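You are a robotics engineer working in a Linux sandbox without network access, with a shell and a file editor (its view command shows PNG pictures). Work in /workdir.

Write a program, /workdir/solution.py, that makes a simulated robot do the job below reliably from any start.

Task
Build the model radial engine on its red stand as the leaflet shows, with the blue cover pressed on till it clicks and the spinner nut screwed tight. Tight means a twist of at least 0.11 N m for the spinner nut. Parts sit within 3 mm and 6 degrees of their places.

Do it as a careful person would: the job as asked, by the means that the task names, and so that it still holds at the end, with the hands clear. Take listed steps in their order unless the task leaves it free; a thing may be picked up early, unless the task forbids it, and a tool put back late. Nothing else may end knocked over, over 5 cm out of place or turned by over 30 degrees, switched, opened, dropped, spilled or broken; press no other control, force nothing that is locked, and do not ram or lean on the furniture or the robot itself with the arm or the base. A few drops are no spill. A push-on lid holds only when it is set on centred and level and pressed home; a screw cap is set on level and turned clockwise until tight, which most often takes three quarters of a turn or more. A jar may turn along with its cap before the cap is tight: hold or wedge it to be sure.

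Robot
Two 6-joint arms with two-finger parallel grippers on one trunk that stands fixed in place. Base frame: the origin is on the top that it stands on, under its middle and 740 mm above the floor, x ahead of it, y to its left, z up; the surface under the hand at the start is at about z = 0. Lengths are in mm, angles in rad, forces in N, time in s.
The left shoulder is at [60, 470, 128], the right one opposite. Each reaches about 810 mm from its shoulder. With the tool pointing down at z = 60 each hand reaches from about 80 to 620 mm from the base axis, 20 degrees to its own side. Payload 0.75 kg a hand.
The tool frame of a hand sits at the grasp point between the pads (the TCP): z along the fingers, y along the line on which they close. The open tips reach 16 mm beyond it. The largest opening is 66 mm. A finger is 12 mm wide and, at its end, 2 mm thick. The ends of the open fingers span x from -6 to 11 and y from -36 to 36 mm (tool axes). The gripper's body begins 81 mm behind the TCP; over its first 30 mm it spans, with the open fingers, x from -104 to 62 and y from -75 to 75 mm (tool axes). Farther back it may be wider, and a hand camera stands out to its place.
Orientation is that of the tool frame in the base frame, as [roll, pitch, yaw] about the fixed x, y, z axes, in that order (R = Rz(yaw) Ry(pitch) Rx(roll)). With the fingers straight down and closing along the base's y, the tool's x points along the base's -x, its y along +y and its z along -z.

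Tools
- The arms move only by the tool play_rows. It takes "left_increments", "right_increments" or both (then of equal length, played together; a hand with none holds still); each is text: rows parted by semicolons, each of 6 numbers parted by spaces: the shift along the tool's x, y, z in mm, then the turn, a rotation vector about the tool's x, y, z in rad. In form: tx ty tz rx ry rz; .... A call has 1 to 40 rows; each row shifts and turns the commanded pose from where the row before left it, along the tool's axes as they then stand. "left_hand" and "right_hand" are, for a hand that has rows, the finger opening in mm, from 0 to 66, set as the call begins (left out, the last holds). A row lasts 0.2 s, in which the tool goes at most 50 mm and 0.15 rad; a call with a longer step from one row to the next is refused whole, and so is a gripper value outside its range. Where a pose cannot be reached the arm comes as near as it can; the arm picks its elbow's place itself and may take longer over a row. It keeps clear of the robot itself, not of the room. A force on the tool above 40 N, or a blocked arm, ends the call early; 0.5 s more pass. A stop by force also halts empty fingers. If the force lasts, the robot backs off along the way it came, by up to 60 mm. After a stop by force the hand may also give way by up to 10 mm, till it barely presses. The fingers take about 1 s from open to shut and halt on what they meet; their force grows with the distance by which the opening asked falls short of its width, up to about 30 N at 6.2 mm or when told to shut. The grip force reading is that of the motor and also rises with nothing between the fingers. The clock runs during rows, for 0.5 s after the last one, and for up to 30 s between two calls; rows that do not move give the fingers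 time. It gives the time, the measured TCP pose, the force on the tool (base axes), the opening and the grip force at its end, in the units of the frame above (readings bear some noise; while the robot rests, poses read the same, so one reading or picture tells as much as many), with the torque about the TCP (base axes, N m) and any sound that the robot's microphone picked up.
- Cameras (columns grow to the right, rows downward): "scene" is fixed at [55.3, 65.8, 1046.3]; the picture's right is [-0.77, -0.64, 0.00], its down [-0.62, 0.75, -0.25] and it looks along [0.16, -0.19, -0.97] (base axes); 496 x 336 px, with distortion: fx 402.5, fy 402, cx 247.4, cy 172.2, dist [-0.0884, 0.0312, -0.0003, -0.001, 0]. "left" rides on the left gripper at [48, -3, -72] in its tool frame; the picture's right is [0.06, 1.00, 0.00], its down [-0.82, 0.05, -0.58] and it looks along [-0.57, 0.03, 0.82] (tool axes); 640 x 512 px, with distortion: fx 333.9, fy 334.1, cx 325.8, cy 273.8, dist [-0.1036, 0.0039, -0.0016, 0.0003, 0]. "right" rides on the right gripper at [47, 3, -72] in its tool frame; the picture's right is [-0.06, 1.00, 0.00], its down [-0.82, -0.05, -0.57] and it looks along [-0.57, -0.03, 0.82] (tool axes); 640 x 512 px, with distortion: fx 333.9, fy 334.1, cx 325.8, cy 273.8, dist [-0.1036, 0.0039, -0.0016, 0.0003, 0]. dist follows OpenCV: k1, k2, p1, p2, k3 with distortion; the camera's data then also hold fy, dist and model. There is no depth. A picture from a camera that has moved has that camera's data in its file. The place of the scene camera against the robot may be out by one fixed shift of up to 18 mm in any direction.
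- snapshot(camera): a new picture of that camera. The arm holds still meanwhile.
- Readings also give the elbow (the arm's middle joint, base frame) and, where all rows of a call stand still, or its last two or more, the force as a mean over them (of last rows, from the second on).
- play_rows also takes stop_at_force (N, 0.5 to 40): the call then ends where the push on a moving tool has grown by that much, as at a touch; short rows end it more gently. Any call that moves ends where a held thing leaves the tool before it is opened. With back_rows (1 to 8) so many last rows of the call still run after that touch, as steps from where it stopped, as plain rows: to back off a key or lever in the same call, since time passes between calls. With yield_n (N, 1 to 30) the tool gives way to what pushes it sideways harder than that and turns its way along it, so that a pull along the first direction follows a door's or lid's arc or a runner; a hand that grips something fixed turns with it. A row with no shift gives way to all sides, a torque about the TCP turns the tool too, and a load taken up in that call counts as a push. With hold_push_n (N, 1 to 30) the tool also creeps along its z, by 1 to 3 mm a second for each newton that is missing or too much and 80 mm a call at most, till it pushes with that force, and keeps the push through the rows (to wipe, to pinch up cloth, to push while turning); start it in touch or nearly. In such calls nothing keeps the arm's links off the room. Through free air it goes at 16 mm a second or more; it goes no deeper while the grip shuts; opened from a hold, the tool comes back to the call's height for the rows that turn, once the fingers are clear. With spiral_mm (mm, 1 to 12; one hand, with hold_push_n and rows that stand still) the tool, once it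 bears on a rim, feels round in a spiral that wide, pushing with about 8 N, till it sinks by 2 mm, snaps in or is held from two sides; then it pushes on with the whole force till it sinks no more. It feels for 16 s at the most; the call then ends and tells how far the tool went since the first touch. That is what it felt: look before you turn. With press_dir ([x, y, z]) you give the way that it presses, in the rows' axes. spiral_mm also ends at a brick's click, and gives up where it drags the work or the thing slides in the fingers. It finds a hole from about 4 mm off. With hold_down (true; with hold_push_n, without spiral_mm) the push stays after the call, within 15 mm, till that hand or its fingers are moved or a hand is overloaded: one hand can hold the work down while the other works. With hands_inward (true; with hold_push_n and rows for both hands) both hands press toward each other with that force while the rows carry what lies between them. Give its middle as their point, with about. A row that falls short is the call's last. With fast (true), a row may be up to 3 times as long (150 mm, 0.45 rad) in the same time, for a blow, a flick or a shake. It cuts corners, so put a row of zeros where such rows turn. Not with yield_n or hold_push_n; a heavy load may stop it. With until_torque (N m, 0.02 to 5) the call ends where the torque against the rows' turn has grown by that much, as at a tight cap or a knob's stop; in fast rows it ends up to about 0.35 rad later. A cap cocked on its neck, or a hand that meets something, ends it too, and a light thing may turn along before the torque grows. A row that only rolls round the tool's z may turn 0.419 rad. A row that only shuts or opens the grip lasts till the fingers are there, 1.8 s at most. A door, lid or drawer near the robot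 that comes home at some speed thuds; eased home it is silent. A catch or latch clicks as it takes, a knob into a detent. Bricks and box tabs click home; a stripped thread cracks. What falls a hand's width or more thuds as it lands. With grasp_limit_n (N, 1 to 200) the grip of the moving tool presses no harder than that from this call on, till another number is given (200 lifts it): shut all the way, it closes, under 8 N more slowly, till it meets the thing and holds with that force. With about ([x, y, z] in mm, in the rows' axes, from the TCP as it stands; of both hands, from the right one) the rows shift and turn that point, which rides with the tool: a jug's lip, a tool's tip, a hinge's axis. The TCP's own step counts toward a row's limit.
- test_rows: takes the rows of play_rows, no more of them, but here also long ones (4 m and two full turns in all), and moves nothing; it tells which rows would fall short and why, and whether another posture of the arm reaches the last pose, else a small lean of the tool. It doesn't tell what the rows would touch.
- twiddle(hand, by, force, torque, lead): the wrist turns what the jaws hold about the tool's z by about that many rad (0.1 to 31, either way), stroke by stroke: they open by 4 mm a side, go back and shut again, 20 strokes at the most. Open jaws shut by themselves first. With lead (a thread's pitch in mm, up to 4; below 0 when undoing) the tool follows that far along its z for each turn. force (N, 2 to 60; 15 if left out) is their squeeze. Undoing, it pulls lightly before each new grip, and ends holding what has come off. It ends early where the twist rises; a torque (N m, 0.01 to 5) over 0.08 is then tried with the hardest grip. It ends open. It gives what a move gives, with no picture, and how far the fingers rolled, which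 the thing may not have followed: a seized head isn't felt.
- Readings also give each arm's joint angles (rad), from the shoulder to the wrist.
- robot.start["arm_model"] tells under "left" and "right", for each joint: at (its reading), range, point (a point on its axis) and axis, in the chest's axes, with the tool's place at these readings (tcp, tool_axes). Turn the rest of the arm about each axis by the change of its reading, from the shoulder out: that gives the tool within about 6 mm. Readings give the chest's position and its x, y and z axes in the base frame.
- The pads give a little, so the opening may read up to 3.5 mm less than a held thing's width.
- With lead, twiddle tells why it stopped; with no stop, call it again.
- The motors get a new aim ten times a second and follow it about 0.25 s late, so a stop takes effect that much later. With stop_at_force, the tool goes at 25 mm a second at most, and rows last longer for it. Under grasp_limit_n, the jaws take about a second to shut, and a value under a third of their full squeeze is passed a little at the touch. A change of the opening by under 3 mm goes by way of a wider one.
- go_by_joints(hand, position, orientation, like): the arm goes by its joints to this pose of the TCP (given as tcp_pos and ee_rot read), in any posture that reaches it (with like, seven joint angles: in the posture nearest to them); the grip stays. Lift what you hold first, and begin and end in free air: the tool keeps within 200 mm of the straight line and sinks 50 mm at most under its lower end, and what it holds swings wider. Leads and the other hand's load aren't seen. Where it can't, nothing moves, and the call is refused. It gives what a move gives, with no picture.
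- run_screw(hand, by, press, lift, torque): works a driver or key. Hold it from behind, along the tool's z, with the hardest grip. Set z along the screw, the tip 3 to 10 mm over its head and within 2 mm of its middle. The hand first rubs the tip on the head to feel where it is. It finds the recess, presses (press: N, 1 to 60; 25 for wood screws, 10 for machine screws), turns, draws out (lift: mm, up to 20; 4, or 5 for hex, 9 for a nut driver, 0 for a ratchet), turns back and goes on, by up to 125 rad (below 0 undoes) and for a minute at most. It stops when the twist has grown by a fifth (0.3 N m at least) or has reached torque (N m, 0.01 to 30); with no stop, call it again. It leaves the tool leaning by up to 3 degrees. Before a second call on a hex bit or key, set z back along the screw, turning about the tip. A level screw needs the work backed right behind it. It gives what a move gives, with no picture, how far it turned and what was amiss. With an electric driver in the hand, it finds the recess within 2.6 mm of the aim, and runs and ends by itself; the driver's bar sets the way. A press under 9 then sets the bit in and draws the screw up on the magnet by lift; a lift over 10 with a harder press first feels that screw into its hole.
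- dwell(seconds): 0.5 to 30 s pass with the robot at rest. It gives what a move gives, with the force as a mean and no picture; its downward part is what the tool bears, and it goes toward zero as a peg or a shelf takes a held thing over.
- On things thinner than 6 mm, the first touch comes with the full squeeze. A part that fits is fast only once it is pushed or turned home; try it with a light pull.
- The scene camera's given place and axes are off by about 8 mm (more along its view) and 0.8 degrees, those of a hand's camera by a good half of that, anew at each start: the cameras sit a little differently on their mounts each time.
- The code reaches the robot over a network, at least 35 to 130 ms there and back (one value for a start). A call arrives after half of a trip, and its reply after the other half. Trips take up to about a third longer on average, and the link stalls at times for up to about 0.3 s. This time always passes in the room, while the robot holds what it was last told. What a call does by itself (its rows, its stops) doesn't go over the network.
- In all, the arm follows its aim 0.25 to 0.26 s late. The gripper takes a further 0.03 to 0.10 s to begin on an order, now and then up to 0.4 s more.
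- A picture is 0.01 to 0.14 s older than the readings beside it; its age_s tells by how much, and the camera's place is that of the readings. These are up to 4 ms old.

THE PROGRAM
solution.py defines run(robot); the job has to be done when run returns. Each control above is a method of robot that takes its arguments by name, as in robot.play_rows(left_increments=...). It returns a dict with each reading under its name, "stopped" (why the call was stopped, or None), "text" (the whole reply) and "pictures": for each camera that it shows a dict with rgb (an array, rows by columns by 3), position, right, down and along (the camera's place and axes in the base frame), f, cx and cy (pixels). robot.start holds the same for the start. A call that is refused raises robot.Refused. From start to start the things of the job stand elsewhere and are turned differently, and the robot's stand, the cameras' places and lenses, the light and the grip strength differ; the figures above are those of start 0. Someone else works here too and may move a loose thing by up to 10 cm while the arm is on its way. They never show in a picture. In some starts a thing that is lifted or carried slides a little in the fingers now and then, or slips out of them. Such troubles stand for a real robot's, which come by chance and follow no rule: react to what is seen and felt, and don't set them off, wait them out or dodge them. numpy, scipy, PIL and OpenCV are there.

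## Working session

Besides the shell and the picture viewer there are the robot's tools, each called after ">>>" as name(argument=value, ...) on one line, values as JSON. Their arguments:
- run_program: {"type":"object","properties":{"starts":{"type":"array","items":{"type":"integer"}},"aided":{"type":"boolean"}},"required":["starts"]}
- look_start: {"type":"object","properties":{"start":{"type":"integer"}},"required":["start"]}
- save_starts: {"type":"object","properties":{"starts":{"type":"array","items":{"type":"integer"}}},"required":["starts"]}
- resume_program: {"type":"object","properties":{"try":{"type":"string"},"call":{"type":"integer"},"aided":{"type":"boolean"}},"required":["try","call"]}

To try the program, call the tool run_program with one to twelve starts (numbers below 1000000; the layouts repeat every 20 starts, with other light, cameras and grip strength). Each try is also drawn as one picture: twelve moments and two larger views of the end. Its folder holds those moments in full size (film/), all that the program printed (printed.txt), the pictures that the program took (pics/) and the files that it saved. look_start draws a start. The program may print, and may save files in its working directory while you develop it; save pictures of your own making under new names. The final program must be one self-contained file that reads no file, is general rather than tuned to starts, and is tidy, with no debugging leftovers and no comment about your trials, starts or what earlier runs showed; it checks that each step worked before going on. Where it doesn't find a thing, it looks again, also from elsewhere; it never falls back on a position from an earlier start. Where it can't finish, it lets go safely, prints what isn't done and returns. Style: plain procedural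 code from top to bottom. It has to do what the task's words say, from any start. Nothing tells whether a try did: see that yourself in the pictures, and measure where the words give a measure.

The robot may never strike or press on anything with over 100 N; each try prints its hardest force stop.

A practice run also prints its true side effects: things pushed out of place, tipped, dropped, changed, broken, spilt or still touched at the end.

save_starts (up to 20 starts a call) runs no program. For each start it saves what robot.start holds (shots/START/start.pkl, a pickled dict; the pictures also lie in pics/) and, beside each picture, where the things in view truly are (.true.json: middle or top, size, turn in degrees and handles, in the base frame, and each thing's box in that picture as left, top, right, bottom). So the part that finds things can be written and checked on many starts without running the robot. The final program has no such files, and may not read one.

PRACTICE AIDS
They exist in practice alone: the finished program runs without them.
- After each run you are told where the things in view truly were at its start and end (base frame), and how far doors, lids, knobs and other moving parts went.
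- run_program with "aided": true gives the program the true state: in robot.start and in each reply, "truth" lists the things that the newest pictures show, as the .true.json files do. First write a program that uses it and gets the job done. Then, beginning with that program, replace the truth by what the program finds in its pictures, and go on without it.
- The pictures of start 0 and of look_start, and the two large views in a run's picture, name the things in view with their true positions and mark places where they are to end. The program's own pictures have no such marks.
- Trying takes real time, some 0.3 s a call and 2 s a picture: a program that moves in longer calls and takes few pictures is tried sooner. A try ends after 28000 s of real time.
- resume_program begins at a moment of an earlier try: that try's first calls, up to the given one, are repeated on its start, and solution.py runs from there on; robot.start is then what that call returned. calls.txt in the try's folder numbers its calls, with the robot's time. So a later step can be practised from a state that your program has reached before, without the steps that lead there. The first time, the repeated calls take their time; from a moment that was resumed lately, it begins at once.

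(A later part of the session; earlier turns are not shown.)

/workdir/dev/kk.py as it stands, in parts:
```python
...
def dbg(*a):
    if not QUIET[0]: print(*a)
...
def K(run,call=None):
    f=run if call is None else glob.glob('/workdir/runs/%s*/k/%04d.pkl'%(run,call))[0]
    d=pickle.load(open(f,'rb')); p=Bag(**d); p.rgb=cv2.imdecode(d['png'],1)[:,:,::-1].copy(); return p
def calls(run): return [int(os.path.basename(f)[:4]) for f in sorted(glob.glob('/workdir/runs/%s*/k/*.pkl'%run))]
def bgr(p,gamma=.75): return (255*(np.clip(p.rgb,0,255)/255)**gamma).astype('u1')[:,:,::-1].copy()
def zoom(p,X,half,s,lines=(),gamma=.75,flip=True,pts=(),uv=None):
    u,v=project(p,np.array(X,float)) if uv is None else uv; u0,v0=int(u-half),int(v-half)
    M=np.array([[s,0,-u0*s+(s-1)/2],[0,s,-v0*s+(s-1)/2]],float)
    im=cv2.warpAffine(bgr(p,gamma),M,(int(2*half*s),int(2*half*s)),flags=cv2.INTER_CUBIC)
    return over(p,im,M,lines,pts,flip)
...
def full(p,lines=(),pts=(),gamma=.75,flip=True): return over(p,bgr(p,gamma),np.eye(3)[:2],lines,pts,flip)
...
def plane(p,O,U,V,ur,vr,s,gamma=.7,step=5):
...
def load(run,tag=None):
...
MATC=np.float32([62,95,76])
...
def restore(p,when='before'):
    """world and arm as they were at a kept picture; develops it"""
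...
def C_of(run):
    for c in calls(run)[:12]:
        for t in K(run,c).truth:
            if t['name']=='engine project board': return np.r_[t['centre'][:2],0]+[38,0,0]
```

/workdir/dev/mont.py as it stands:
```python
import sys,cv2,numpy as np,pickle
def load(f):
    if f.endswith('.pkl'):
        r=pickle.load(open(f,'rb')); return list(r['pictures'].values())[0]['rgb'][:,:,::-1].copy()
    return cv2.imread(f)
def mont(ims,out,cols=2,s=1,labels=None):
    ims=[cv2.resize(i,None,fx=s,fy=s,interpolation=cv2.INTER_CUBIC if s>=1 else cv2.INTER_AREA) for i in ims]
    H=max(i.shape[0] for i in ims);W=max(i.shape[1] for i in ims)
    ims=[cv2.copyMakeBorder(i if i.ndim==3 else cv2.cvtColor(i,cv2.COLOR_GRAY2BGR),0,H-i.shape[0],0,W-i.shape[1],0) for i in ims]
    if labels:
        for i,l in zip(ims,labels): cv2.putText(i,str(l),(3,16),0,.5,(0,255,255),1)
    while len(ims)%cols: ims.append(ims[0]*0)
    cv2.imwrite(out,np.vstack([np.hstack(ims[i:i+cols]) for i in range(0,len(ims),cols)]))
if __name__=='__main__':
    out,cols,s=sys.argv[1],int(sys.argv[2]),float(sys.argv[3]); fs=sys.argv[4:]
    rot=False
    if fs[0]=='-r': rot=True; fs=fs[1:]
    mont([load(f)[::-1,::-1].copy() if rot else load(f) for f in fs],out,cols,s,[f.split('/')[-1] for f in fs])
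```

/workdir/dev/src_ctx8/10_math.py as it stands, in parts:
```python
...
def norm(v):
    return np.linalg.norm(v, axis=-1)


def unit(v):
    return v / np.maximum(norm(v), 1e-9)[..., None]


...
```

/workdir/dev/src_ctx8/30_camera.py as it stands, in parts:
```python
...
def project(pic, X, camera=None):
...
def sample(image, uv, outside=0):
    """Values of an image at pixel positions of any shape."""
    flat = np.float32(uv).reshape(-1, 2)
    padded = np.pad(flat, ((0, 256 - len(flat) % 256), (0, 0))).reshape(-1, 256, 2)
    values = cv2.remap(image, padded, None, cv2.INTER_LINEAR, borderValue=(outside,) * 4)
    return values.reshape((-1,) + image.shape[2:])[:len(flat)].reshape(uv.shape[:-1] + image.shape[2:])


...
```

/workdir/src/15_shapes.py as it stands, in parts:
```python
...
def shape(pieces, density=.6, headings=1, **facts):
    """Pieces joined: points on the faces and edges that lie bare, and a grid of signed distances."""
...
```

```bash
cd /workdir; grep -n "propeller" runs/025_start119/dbg.txt | cut -c1-200 | head -20; tail -5 runs/025_start119/dbg.txt; grep "propeller" truth_all.txt | cut -c1-200; ls runs/025_start119/st
```

```text
26:[45   70]   spot wooden propeller [ -71.42 -296.32    8.39] 0.68 0.63 0.78 (-70.9 -294.2 -0.1 | 0.6 0.1 -1.0)
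27:[45   70]   spot wooden propeller [  78.58 -298.32    8.39] 0.31 0.20 0.37 (77.2 -293.1 0.9 | 23.1 -2.6 -0.9)
264:[392  650] STATE propeller 0 cpu 60
265:[392  650] TROUBLE no hand can take the wooden propeller as it lies
266:[401  667]   spot wooden propeller [ -72.57 -296.32    8.39] 0.74 0.61 0.84 (-70.9 -294.4 0.0 | 0.6 0.2 -1.0)
267:[401  667]   spot wooden propeller [-164.57 -292.32    8.39] 0.37 0.19 0.35 (-165.4 -278.8 8.1 | 43.6 -12.8 175.6)
268:[401  667]   spot wooden propeller [  75.43 -298.32    8.39] 0.31 0.20 0.42 (82.7 -296.9 4.1 | 7.6 0.7 -1.1)
269:[401  667] TROUBLE no hand can take the wooden propeller as it lies
270:[410  682]   spot wooden propeller [ -72.57 -296.32    8.39] 0.76 0.62 0.83 (-71.0 -294.5 0.2 | -0.4 -0.0 -1.0)
271:[410  682]   spot wooden propeller [  77.43 -296.32    8.39] 0.36 0.18 0.54 (86.4 -294.5 -3.3 | 0.9 -1.0 0.6)
272:[410  682] TROUBLE no hand can take the wooden propeller as it lies
273:[419  695]   spot wooden propeller [ -72.57 -296.32    8.39] 0.76 0.61 0.80 (-71.1 -294.4 0.1 | 0.2 -0.0 -1.0)
274:[419  695]   spot wooden propeller [  79.43 -296.32    8.39] 0.35 0.16 0.34 (88.0 -296.8 0.2 | -22.5 -5.4 1.5)
275:[419  695] TROUBLE no hand can take the wooden propeller as it lies
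276:[428  709]   spot wooden propeller [ -72.57 -296.32    8.39] 0.78 0.59 0.86 (-70.9 -294.4 0.3 | 0.4 0.1 -0.9)
277:[428  709]   spot wooden propeller [  77.43 -298.32    8.39] 0.36 0.22 0.60 (82.1 -293.2 -3.2 | 24.7 0.8 -0.4)
278:[428  709]   spot wooden propeller [-218.57 -294.32    8.39] 0.33 0.30 0.72 (-222.0 -293.6 2.1 | -20.3 -0.4 -1.1)
279:[428  709] TROUBLE no hand can take the wooden propeller as it lies
280:[437  723]   spot wooden propeller [ -72.57 -296.32    8.39] 0.74 0.62 0.83 (-71.0 -294.3 0.3 | 0.6 -0.1 -1.1)
281:[437  723]   spot wooden propeller [  71.43 -298.32    8.39] 0.36 0.28 0.65 (77.3 -293.5 1.1 | 40.1 -0.7 -1.3)
[455  747]   spot wooden propeller [ -72.57 -296.32    8.39] 0.69 0.62 0.73 (-71.2 -294.3 0.1 | 0.2 -0.0 -1.0)
[455  747]   spot wooden propeller [  73.43 -296.32    8.39] 0.32 0.18 0.54 (72.1 -297.7 1.9 | -22.0 -5.4 -0.4)
[455  747] TROUBLE no hand can take the wooden propeller as it lies
[455  747] GIVEN UP no hand can take the wooden propeller as it lies
[457  752] END cpu 70
0045.pkl
0076.pkl
0112.pkl
0139.pkl
0173.pkl
0200.pkl
0228.pkl
0258.pkl
0286.pkl
0324.pkl
0355.pkl
0392.pkl
views.pkl
```

```bash
cd /workdir; cat > /tmp/g.py <<'E'
exec(open('/workdir/dev/kk.py').read())
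r='025_start119'
cs=[c for c in calls(r) if 392<c<402]
mont([full(K(r,c)) for c in cs[:4]],'/workdir/v/a.png',2,1.0,cs[:4])
E
./py /tmp/g.py; head -c 2500 truth_all.txt; ls shots | tr '\n' ' '
```

```text
== start 0 [289.9, 10.3, 233.6] [362.7, -271.7, 237.2] [-0.1, -0.2, 128] 
    blue cover     [293, -186, 28] yaw -90 tilt 0 [18, 38] 
    crankcase      [373, -50, 73] yaw -90 tilt 0 [11, 134] 
    engine project [335, -50, 13] yaw -90 tilt 0 [0, 26] 
    exhaust ring   [401, -246, 23] yaw -90 tilt 0 [18, 28] 
    finned cylinde [166, -124, 12] yaw -90 tilt 90 [-1, 25] 
    finned cylinde [173, 22, 14] yaw -78 tilt 0 [0, 28] 
    finned cylinde [299, 50, 25] yaw -177 tilt 0 [11, 39] 
    finned cylinde [346, 150, 25] yaw 77 tilt 0 [11, 39] 
    finned cylinde [384, 72, 25] yaw 124 tilt 0 [11, 39] 
    finned cylinde [424, 163, 25] yaw -12 tilt 0 [11, 39] 
    finned cylinde [456, 100, 25] yaw 46 tilt 0 [11, 39] 
    gear housing   [194, -344, 15] yaw 57 tilt 24 [-2, 32] 
    hub spacer     [223, -178, 22] yaw -90 tilt 0 [18, 26] 
    ignition ring  [289, -282, 23] yaw -90 tilt 0 [18, 27] 
    spinner nut    [223, -234, 30] yaw -90 tilt 0 [18, 42] 
    wooden propell [185, 220, 12] yaw -87 tilt 32 [-5, 28] 
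== start 1 [403.2, 280, 235.8] [330.8, -125.9, 235.4] [0.2, -0, 127.9] 
    blue cover     [293, -86, 28] yaw -90 tilt 0 [18, 38] 
    crankcase      [373, 50, 73] yaw -90 tilt 0 [11, 134] 
    engine project [335, 50, 13] yaw -90 tilt 0 [0, 26] 
    exhaust ring   [401, -146, 23] yaw -90 tilt 0 [18, 28] 
    finned cylinde [154, 258, 14] yaw -74 tilt 0 [0, 28] 
    finned cylinde [172, 193, 18] yaw -162 tilt 10 [-1, 37] 
    finned cylinde [240, 368, 14] yaw -131 tilt 0 [0, 28] 
    finned cylinde [372, 177, 25] yaw 165 tilt 0 [11, 39] 
    finned cylinde [372, 245, 26] yaw 99 tilt 2 [11, 41] 
    finned cylinde [462, 203, 25] yaw -70 tilt 0 [11, 39] 
    finned cylinde [472, 352, 14] yaw -40 tilt 0 [0, 28] 
    gear housing   [170, 45, 9] yaw 40 tilt 0 [0, 19] 
    hub spacer     [223, -78, 22] yaw -90 tilt 0 [18, 26] 
    ignition ring  [289, -182, 23] yaw -90 tilt 0 [18, 27] 
    spinner nut    [223, -134, 30] yaw -90 tilt 0 [18, 42] 
    wooden propell [159, -127, 6] yaw -87 tilt 0 [0, 12] 
== start 2 [328.6, 132.9, 261.1] [335.7, -113.3, 235.1] [-0.1, 0.1, 128.1] 
    blue cover     [192, -260, 16] yaw -96 tilt 10 [0, 31] 
    crankcase      [373, 50, 73] yaw -90 tilt 0 [11, 134] 
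    engine project [335, 50, 13] yaw -90 tilt 0 [0, 26] 
    exhaust ring   [401, -146, 23] yaw -90 tilt 0 [18, 28] 
    finned cylinde [153, 148, 14] yaw -90 tilt 0 [0, 28] 
    finned cylinde [156, 56, 14] yaw 105 tilt 0 [0, 28] 
    finned cylinde [185, 297, 21] yaw -10 1 10 11 12 13 14 15 16 17 18 19 2 3 4 5 6 7 8 9 
```

View /workdir/v/a.png

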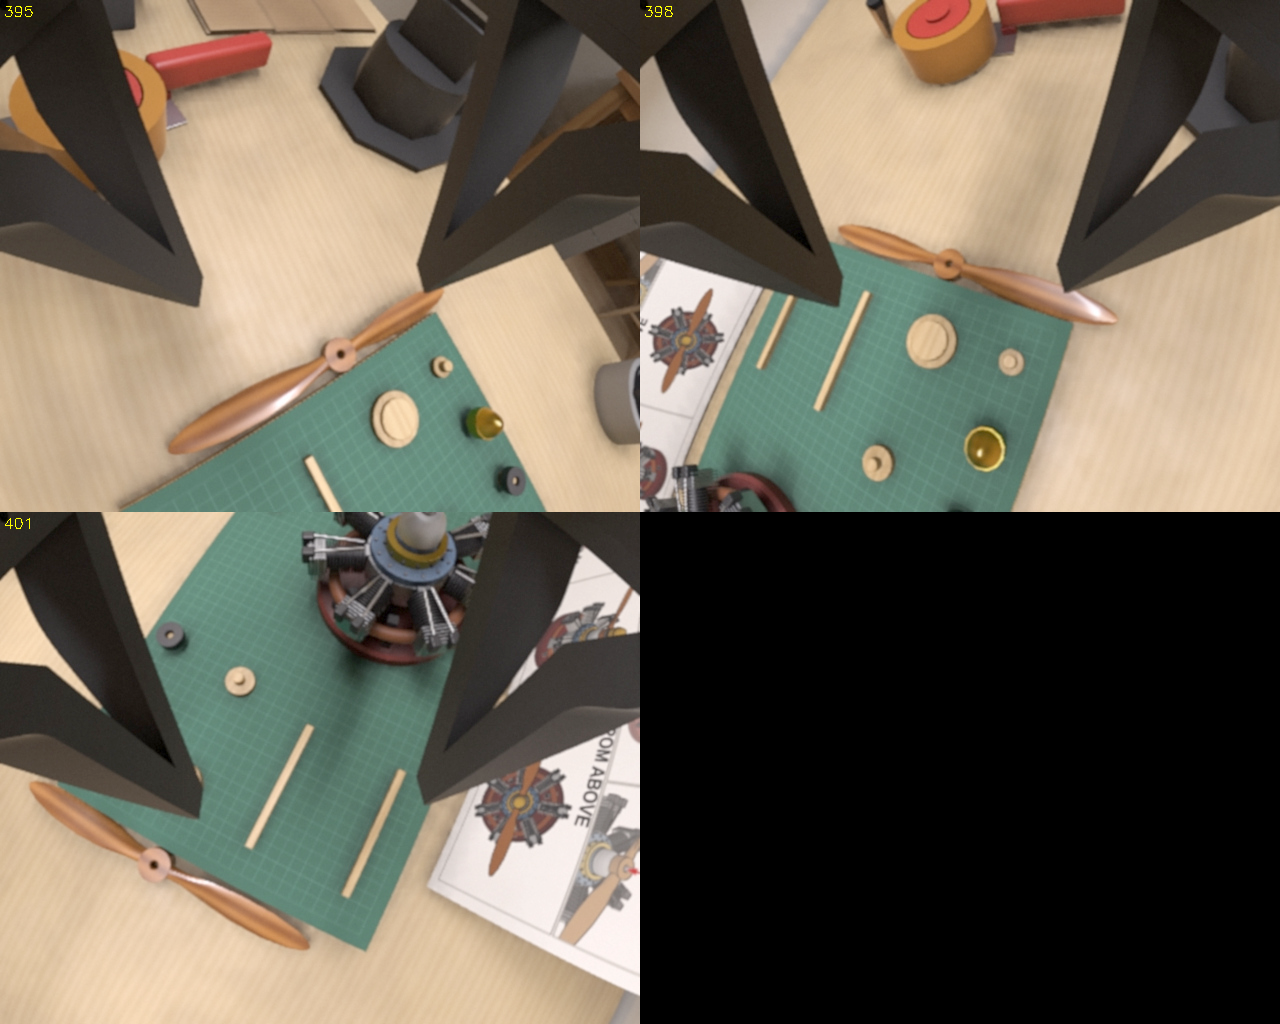

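```bash
cd /workdir; grep -n "" runs/025_start110/dbg.txt | sed -n '/slipped/,$p' | cut -c1-200 | head -30; cat > /tmp/g.py <<'E'
exec(open('/workdir/dev/kk.py').read())
r='025_start110'
cs=[c for c in calls(r) if c>450][:8]; print(cs)
C=C_of(r)
ims=[]
for c in cs:
    p=K(r,c); t=[t for t in p.truth if t['name']=='spinner nut']
    if t:
        X=np.array(t[0]['centre'])-C; print(c,X,t[0]['yaw'],t[0]['tilt']); ims.append(zoom(p,X,50,3.2))
mont(ims,'/workdir/v/a.png',4,1.0)
E
./py /tmp/g.py
```

```text
296:[450  709] TROUBLE the spinner nut slipped out of the fingers
297:[454  713]    engine (0.7 0.1 0.5 | -0.0 -0.2 0.0) 0.62 809 grid [ 1.39 -0.54  0.01 -0.06  0.24 -0.03]
298:[454  713]    ON spinner nut (0.6 0.3 -12.5 | 0.2 -1.8 0.1) 0.39 0.19 [0.17] T:+16 -236 -112 z21 y74 t123 E0 0 0
299:[505  799]   spot spinner nut [   7.51 -237.4    33.75] 0.81 0.63 0.97 (8.1 -231.8 27.4 | 35.9 116.9 -12.3)
300:[505  799] TROUBLE no hand can take the spinner nut as it lies
301:[511  807]   spot spinner nut [   8.51 -237.4    33.75] 0.66 0.63 0.97 (8.2 -231.9 27.4 | 29.3 119.8 -15.3)
302:[511  807] TROUBLE no hand can take the spinner nut as it lies
303:[517  814]   spot spinner nut [  16.51 -237.4    33.75] 0.65 0.68 0.97 (7.9 -232.0 27.6 | 32.5 120.0 -14.4)
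304:[517  814] TROUBLE no hand can take the spinner nut as it lies
305:[526  827]   spot spinner nut [   6.51 -235.4    33.75] 0.70 0.67 0.99 (7.9 -231.9 27.6 | 25.6 120.2 -17.4)
306:[526  827] TROUBLE no hand can take the spinner nut as it lies
307:[535  843]   spot spinner nut [   8.51 -239.4    33.75] 0.85 0.67 0.98 (8.1 -232.0 27.3 | 34.1 117.5 -12.4)
308:[535  843] TROUBLE no hand can take the spinner nut as it lies
309:[544  856]   spot spinner nut [  12.51 -241.4    33.75] 0.81 0.62 0.98 (8.2 -231.7 27.1 | 29.6 119.2 -15.5)
310:[544  856] TROUBLE no hand can take the spinner nut as it lies
311:[553  870]   spot spinner nut [   6.51 -235.4    33.75] 0.71 0.66 0.99 (8.0 -231.9 27.4 | 35.8 117.1 -13.7)
312:[553  870] TROUBLE no hand can take the spinner nut as it lies
313:[553  870] GIVEN UP no hand can take the spinner nut as it lies
314:[555  876] END cpu 81
[454, 457, 460, 463, 467, 470, 474, 477]
454 [  17. -236.   21.] 74.0 123
457 [  17. -236.   21.] 74.0 123
460 [  17. -236.   21.] 74.0 123
463 [  17. -236.   21.] 74.0 123
467 [  17. -236.   21.] 74.0 123
470 [  17. -236.   21.] 74.0 123
474 [  17. -236.   21.] 74.0 123
477 [  17. -236.   21.] 74.0 123
```

View /workdir/v/a.png

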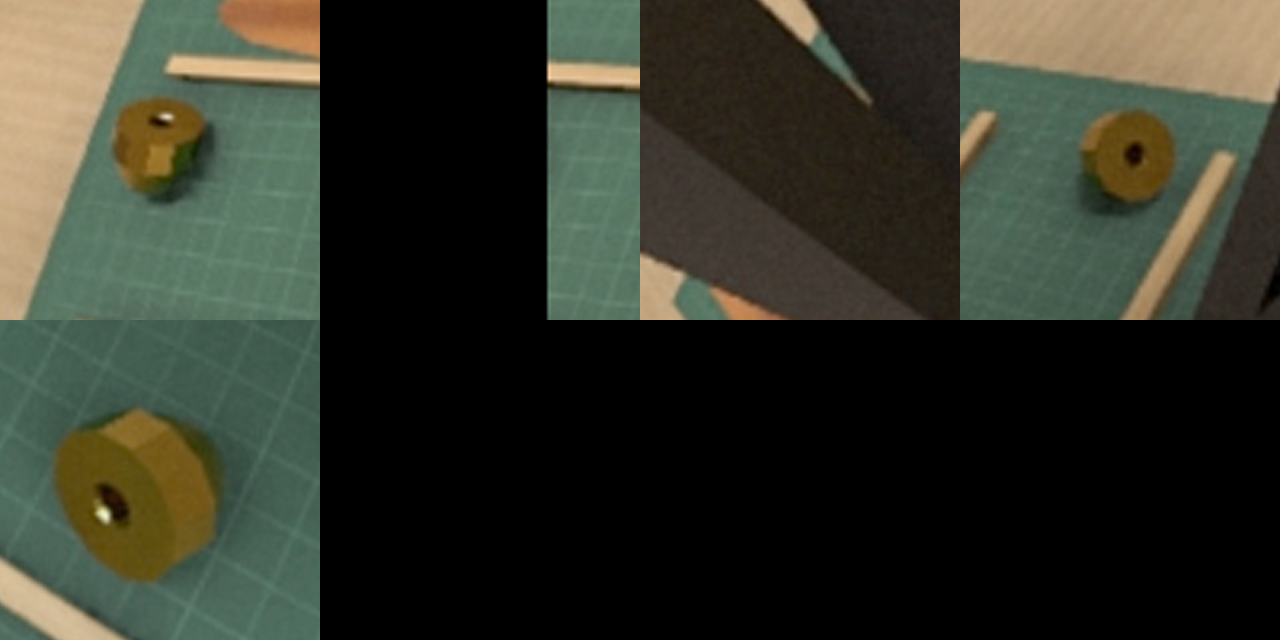

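```bash
cd /workdir; for s in 117 118 120 113; do echo == $s; grep -A9 "STATE exhaust" runs/025_start$s/dbg.txt | cut -c1-210; done; cat > /tmp/g.py <<'E'
exec(open('/workdir/dev/kk.py').read())
ims=[]
for s in (117,118,120):
    r='025_start%d'%s
    n=int([l for l in open('/workdir/runs/%s/dbg.txt'%r) if 'STATE exhaust' in l][0][1:].split()[0])
    cs=[c for c in calls(r) if c>n][:2]
    ims+=[full(K(r,c)) for c in cs]
    log,aims=pickle.load(open('/workdir/runs/%s/log.pkl'%r,'rb'))
    for l in log:
        if cs[0]<=l[0]<=cs[1] and l[2]=='right': print(s,l[0],l[3],'lag',((l[5]-aims[l[0]][1])*1e3).round(0),'F',l[6][:3],l[7],l[8])
mont(ims,'/workdir/v/a.png',2,0.8)
E
./py /tmp/g.py
```

```text
== 117
[45   74] STATE exhaust 0 cpu 11
[45   74] MOVE right exhaust ring (28.2 -196.2 17.8 | -0.0 -0.0 -2.7) seat 0.3 grip (-3.1 -58.2 14.8 | 10.0 0.0 180.0)
[48   85]    place exhaust ring (28.6 -195.5 17.3 | 0.2 0.1 -43.9) moved (0.5 0.7 -0.5 | 0.2 0.1 3.8) 0.73 0.93 T:-1 -0 +1 z23 y-90 t0 E0 0 0
[52   90]    at grip [-0.12  1.28  0.34]
[53   92]    shut 9.3 33.3
[57   97]    in hand SLID (5.2 0.4 -0.3 | -0.4 0.5 1.7) 0.75 0.88 [0.2 0.7] w 9.0 T:+1 -4 +1 z57 y-93 t0 E0 6 0
[60  102]    in hand  (-0.1 0.1 0.3 | -0.3 0.1 -0.2) 0.67 0.83 [0.61 0.62] w 9.0 T:-1 -4 +0 z151 y-63 t0 E0 6 0
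[60  102]    WIDE (1.7 1.2 -0.1 | -0.0 -0.0 0.7) (0.6 10.2 0.0 | 0.0 0.1 -0.2) 0.22 0.50
[60  102]    engine (0.6 10.2 0.0 | 0.0 0.1 -0.2) 0.50 437 grid [ 0.75  3.16 -0.06  0.15  0.28 -0.29]
[63  110]    in hand  (0.0 0.2 0.4 | -0.7 0.1 -0.1) 0.67 0.80 [0.6 0.6] w 9.0 T:+0 -4 +0 z49 y-63 t0 E0 6 0
== 118
[45   81] STATE exhaust 0 cpu 11
[45   81] MOVE right exhaust ring (28.3 -196.6 17.7 | 0.0 -0.0 4.3) seat 0.3 grip (-3.1 -58.2 14.8 | 10.0 0.0 180.0)
[48   93]    place exhaust ring (28.5 -195.5 17.3 | 0.1 0.1 -41.1) moved (0.2 1.2 -0.4 | 0.1 0.1 -0.5) 0.74 0.92 T:-0 -1 +1 z23 y-90 t0 E0 0 0
[53   99]    unsettled [-0.52 -0.25 -3.71 -0.15  0.31  0.13]
[53   99]    at grip [ 0.22 -1.17 -3.56]
[54  100]    reply play_rows stopped in row 1 (right hand): the force on the tool passed its limit at 43 N (the readings are from after the stop); the commanded pose is now the measured one {'stops so far': '1,
[54  100]    shut 20.3 0.0
[54  100] TROUBLE the fingers did not close on the exhaust ring
[55  101]    reply play_rows None {'stops so far': '1, the hardest at 43 N'}
[56  103]    reply play_rows None {'stops so far': '1, the hardest at 43 N'}
== 120
[48   77] STATE exhaust 0 cpu 12
[48   77] MOVE right exhaust ring (28.7 -196.4 17.8 | 0.0 0.0 -3.0) seat 0.3 grip (-3.1 -58.2 14.8 | 10.0 0.0 180.0)
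[51   94]    place exhaust ring (28.6 -195.5 17.1 | 0.2 0.1 -42.3) moved (-0.0 1.0 -0.6 | 0.2 0.1 5.6) 0.74 0.91 T:-1 -1 +1 z23 y-90 t0 E0 0 0
[56  100]    unsettled [-0.07  0.95  1.18  0.05 -0.08  0.49]
[56  100]    at grip [0.7  0.85 1.04]
[57  102]    shut 9.8 33.1
[61  106]    in hand SLID (7.2 0.4 -0.7 | -0.6 0.5 2.2) 0.74 0.86 [0.12 0.69] w 9.0 T:+1 -1 -1 z57 y-93 t0 E1 5 0
[64  112]    in hand  (-0.0 0.1 0.2 | -0.3 0.2 -0.0) 0.71 0.85 [0.66 0.66] w 9.0 T:+1 -1 -0 z150 y-64 t0 E1 5 0
[64  112]    WIDE (2.1 1.8 0.2 | -0.0 -0.0 -0.1) (1.2 5.0 0.7 | 0.1 -0.1 0.2) 0.30 0.50
[64  112]    engine (1.2 5.0 0.7 | 0.1 -0.1 0.2) 0.50 478 grid [-0.42 -4.61 -0.31 -0.16  0.24 -0.34]
== 113
[45   76] STATE exhaust 0 cpu 12
[45   76] MOVE right exhaust ring (28.0 -196.2 17.5 | 0.0 -0.0 -5.0) seat 0.4 grip (3.1 -58.2 14.8 | 10.0 -0.0 -0.0)
[48   88]    place exhaust ring (27.8 -196.4 17.1 | -0.2 0.1 144.2) moved (-0.2 -0.2 -0.4 | -0.2 0.1 -0.8) 0.74 0.93 T:+0 +0 +1 z23 y-90 t0 E0 0 0
[53   94]    unsettled [-0.52 -0.66 -3.61  0.18  0.07 -0.03]
[53   94]    at grip [ 0.04 -0.19 -3.7 ]
[54   96]    shut 9.4 21.6
[58  100]    in hand  (-0.3 -0.3 -0.5 | 0.1 0.1 0.2) 0.75 0.89 [0.71 0.71] w 9.4 T:+0 +1 +1 z56 y-90 t0 E0 0 0
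[62  113]    in hand  (-0.4 -0.4 -0.0 | 0.5 0.1 0.2) 0.74 0.90 [0.7 0.7] w 9.4 T:-1 +1 +1 z144 y52 t1 E0 0 0
[62  113]    engine (0.1 0.2 0.7 | -0.0 0.0 -0.1) 0.46 526 grid [ 0.08  0.2   0.26  0.13 -0.02  0.02]
[65  120]    in hand  (-0.4 -0.3 0.6 | 0.4 0.2 0.4) 0.60 0.77 [0.53 0.54] w 9.4 T:-1 -0 +1 z42 y51 t1 E0 0 0
117 49 play_rows lag [ 1.  6. -7.  1.  1. -3.] F [0.3 2.3 6.5] 22.1 0.0
117 50 play_rows lag [-3. -2. -1.  0.  4. -2.] F [ 2.3 -0.9  6.8] 22.1 0.6
117 51 go_by_joints lag [-0. 16.  7. -4.  9.  8.] F [-0.8 -1.8 -1.3] 22.4 0.9
117 52 go_by_joints lag [-1. 14.  6. -6. 16.  8.] F [-5.9 -4.4  1.2] 22.7 2.6
117 53 play_rows lag [-15.  14.   7. -16.  10.  11.] F [-0.7 -9.6  3. ] 9.3 33.3
117 54 play_rows lag [ 0. 34.  7. -1. -1. -1.] F [ 7.1  3.9 -7.5] 9.0 33.3
117 55 play_rows lag [-2. 32. 16.  1. -7. -4.] F [  1.6   0.4 -10.2] 9.0 33.2
117 56 dwell lag [-1. 33. 12.  1. -5. -3.] F [ 2.8  0.8 -9.2] 9.0 33.7
118 49 play_rows lag [-1.  0. -1. -5.  4. -0.] F [4.1 1.3 7.6] 22.2 0.1
118 50 play_rows lag [  1. -11.  -4.  -8.  13.  10.] F [ 0.7 -0.6 23. ] 23.8 3.0
118 51 go_by_joints lag [  0. -21.   7.  -9.  15.  13.] F [-8.6 -9.6 26.3] 24.6 5.1
118 52 go_by_joints lag [  1. -24.   7.  -4.  19.  13.] F [-15.8 -13.4  24.3] 25.0 5.4
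118 53 go_by_joints lag [ -1. -26.   7.   0.  22.  -4.] F [-15.5 -14.4  27.2] 25.0 5.5
118 54 play_rows lag [0. 0. 0. 0. 0. 0.] F [-0.9  1.9 -1.2] 20.3 0.0
118 55 play_rows lag [-1. -1. -1.  3.  5. -4.] F [ 1.1  1.7 -1.3] 27.3 0.0
118 56 play_rows lag [ 3. 17. 14. -1.  0.  3.] F [ -2.2   0.3 -10.8] 27.3 0.1
118 57 go_by_joints lag [ 0.  5.  4. -2.  5.  4.] F [-3.3 -1.7  2.4] 27.3 0.0
118 58 play_rows lag [ 1.  5. 13. -1. -4.  2.] F [ -9.9 -16.2  -2.7] 22.2 0.1
118 59 dwell lag [ 1.  6. 11. -1. -2.  2.] F [ -9.1 -15.1  -1.6] 22.2 0.1
120 52 play_rows lag [ 3.  2. -5. -5. 11.  4.] F [-0.4  1.1  6.8] 22.2 0.1
120 53 play_rows lag [-1.  1. -4. -8. 13.  9.] F [ 1.4 -1.1  7.3] 22.2 0.3
120 54 go_by_joints lag [-2. 14.  7. -1. 18.  4.] F [-7.4 -4.4  0.4] 23.0 3.1
120 55 go_by_joints lag [ 0. 29.  8. -1. 19.  2.] F [-1.1  0.3 -3. ] 23.4 3.9
120 56 go_by_joints lag [-0. 32.  7. -5. 19.  8.] F [ 2.4  0.7 -1.2] 23.8 4.3
120 57 play_rows lag [-16.  30.   9. -18.  10.   4.] F [ 1.  -7.8 -2.2] 9.8 33.1
120 58 play_rows lag [ 0. 34.  5. -1.  4. -1.] F [ 7.7  3.9 -5.5] 9.0 33.3
120 59 play_rows lag [-1. 34. 13.  1. -6. -5.] F [  1.2   1.  -10.9] 9.0 32.6
120 60 dwell lag [-1. 31. 12.  1. -5. -3.] F [ 3.2  1.2 -9.5] 9.0 33.5
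```

View /workdir/v/a.png

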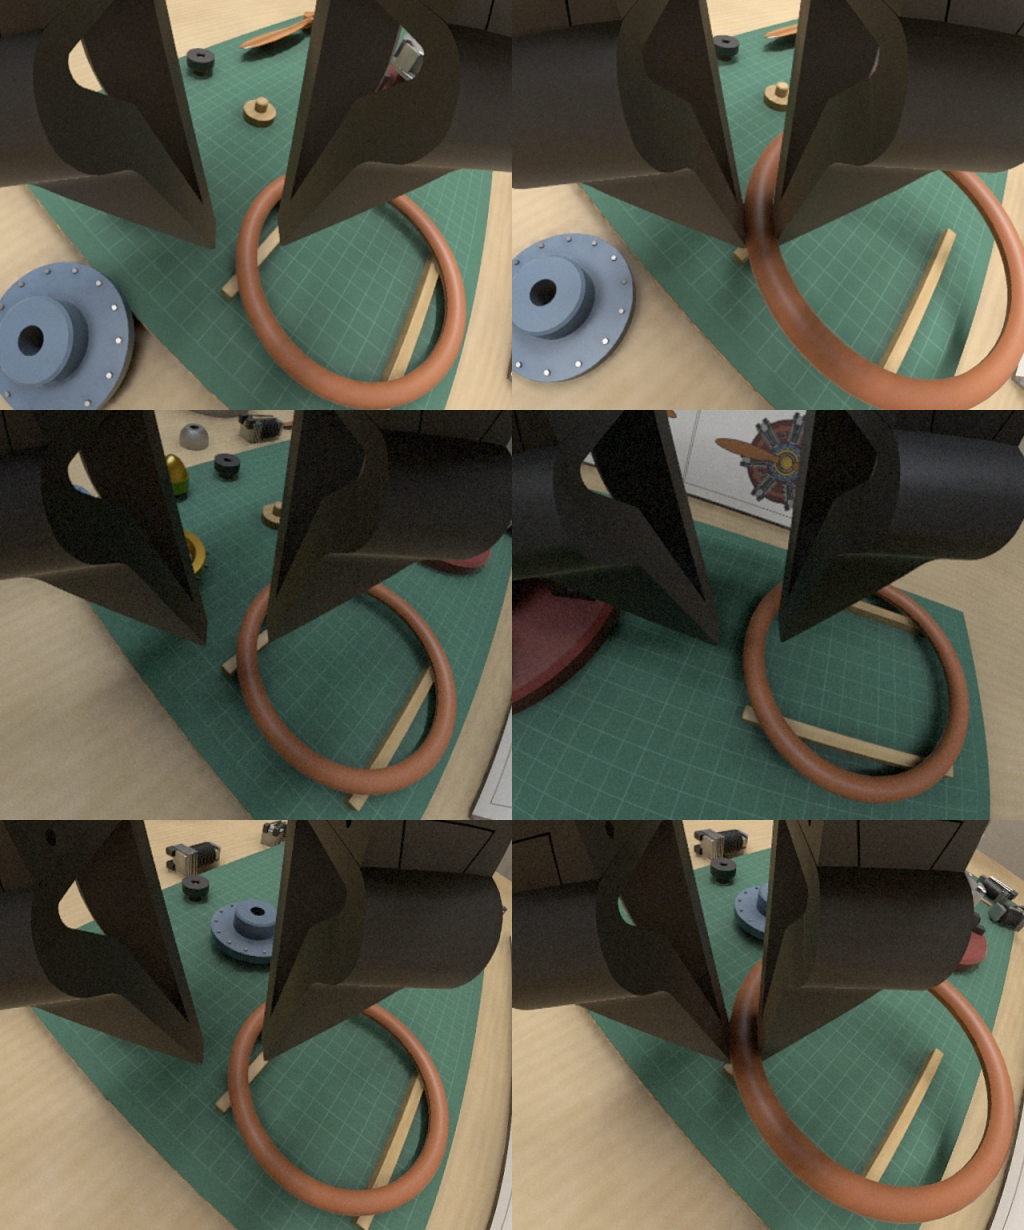

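```bash
cd /workdir; cat > /tmp/g.py <<'E'
exec(open('/workdir/dev/kk.py').read())
r='025_start119'
ims=[plane(K(r,c),(0,0,18),(1,0,0),(0,1,0),(-180,105),(-285,-100),3.6,step=10) for c in (398,401)]
cv2.imwrite('/workdir/v/a.png',np.vstack(ims))
E
./py /tmp/g.py
```

```text
(no output)
```

View /workdir/v/a.png

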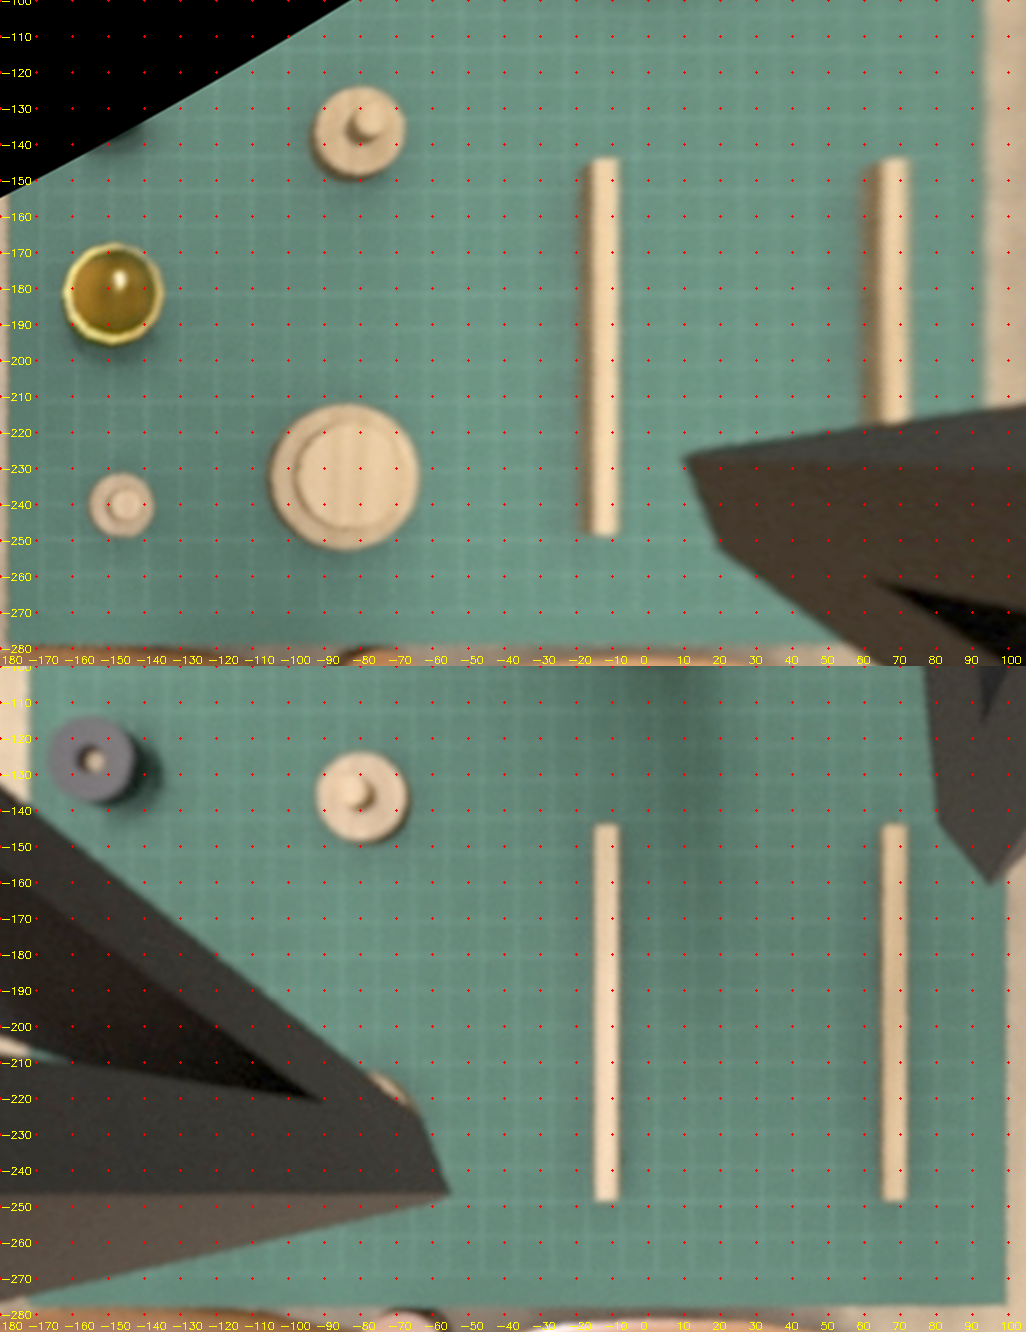

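```bash
cd /workdir; cat > /tmp/g.py <<'E'
exec(open('/workdir/dev/kk.py').read())
def ortho(r,lo,hi,z=18,s=1.7):
    xs=np.arange(-185,110,1/s); ys=np.arange(285,-285,-1/s)
    X=np.stack(list(np.meshgrid(xs,ys))+[np.full((len(ys),len(xs)),z)],-1)
    best=np.zeros(X.shape[:2]); out=np.zeros(X.shape[:2]+(3,),'u1')
    for c in calls(r):
        if lo<=c<=hi:
            p=K(r,c); restore(p); uv=project(p,X).astype('f4'); to=p.camera[:3,3]-X
            w=(cv2.remap(cv2.erode(p.free,np.ones((15,15))),uv[...,0],uv[...,1],0)>0)*unit(to)[...,2]**4/norm(to)
            im=cv2.remap(bgr(p),uv[...,0],uv[...,1],cv2.INTER_LINEAR); m=w>best; out[m]=im[m]; best[m]=w[m]
    return out
cv2.imwrite('/workdir/v/a.png',np.hstack([ortho('025_start110',455,553),ortho('025_start114',20,46),ortho('025_start118',20,46)]))
E
./py /tmp/g.py
```

```text
Traceback (most recent call last):
  File "/tmp/g.py", line 12, in <module>
    cv2.imwrite('/workdir/v/a.png',np.hstack([ortho('025_start110',455,553),ortho('025_start114',20,46),ortho('025_start118',20,46)]))
                                                                            ~~~~~^^^^^^^^^^^^^^^^^^^^^^
  File "/tmp/g.py", line 8, in ortho
    p=K(r,c); restore(p); uv=project(p,X).astype('f4'); to=p.camera[:3,3]-X
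              ~~~~~~~^^^
  File "<string>", line 120, in restore
  File "src", line 959, in develop
TypeError: unsupported operand type(s) for /: 'float' and 'NoneType'
```

View /workdir/v/a.png

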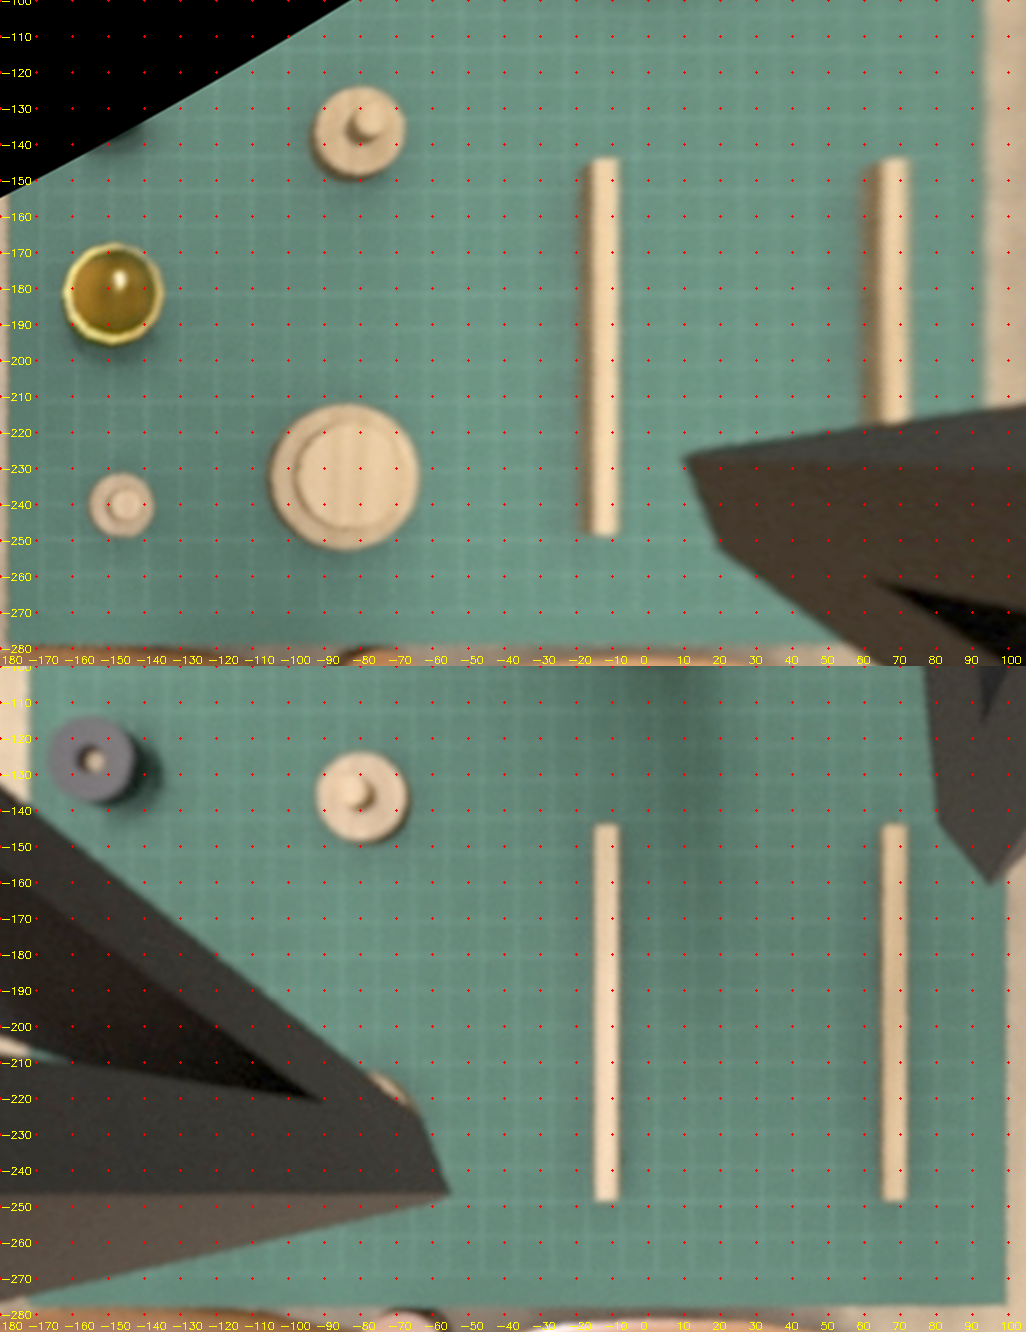

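```bash
cd /workdir; sed -i 's/p=K(r,c); restore(p); uv/p=K(r,c); p.green=MATC; restore(p); uv/' /tmp/g.py; ./py /tmp/g.py
```

```text
(no output)
```

View /workdir/v/a.png

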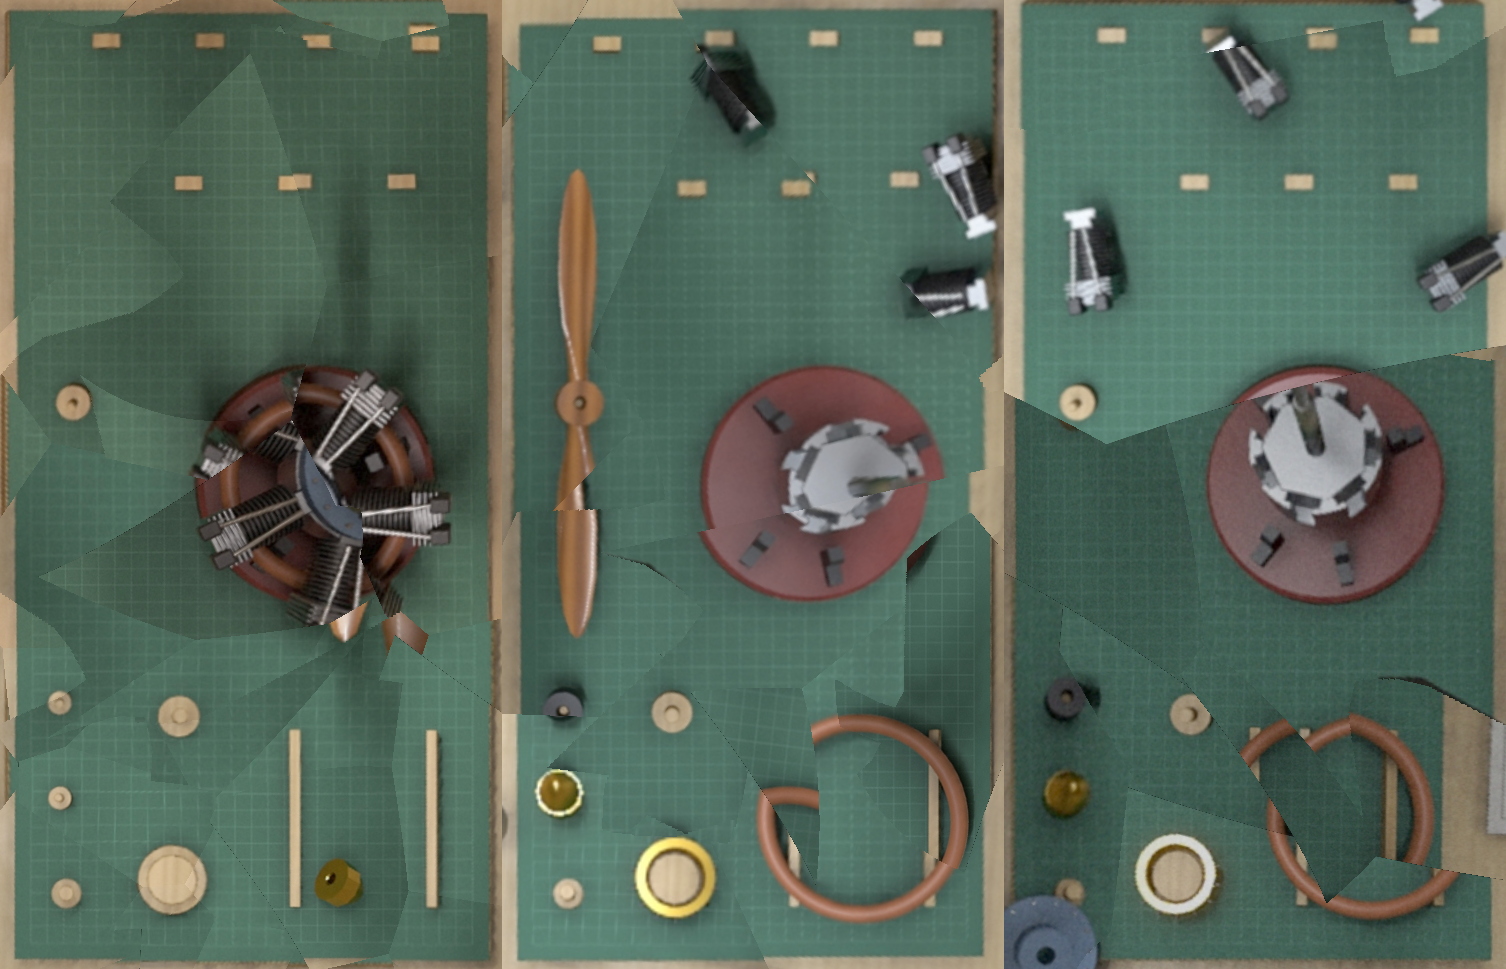

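```bash
cd /workdir; for d in runs/02[45]*; do echo -n "$(basename $d): "; sed -n '/STATE straighten/,$p' $d/dbg.txt | grep " propeller" | sed 's/.*| *//' | awk '{printf "%s [%s %s] ", $3, $(NF-4), $NF}'; echo; done; cat > /tmp/g.py <<'E'
exec(open('/workdir/dev/kk.py').read())
r='025_start110'
ims=[]
for X in [(-80,-136,18),(-142,48,18),(-84,-232,18),(-146,-240,18),(-150,-128,18),(-11,178,12)]:
    best=None
    for c in calls(r):
        if c>300:
            p=K(r,c); p.green=MATC; restore(p); to=p.camera[:3,3]-X
            if sample(cv2.erode(p.free,np.ones((45,45))),project(p,np.array([X],float)))[0]>0 and (c>450):
                s=(1-unit(to)[2]**2)**.5/norm(to)
                if best is None or s>best[0]: best=(s,p)
    p=best[1]
    ims.append(zoom(p,X,36,5.5,pts=[np.array([np.array(X)*[1,1,0]+[0,0,z] for z in (11,14,18,22,26,30)])]))
mont(ims,'/workdir/v/a.png',3,1.0)
E
./py /tmp/g.py
```

```text
024_start100: 90.1) [y90 0] 
024_start101: -89.9) [y-90 0] 
024_start102: -90.1) [y-90 0] 
024_start103: 90.3) [y90 0] 
024_start104: 89.9) [y-90 0] 
024_start105: -90.6) [y84 -5] 
024_start106: -90.3) [y88 -2] 
024_start107: 
024_start108: 
024_start109: 89.8) [y90 0] 
025_start110: 
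025_start111: 89.8) [y90 0] 
025_start112: 90.1) [y90 0] 
025_start113: -89.8) [y90 0] 
025_start114: 89.8) [y-91 0] 
025_start115: 90.3) [y90 0] 
025_start116: 89.9) [y-90 0] 
025_start117: -90.3) [y90 0] 
025_start118: 90.4) [y90 0] 
025_start119: 
025_start120: 89.7) [y90 0] 
025_start125: -89.6) [y90 0] 
```

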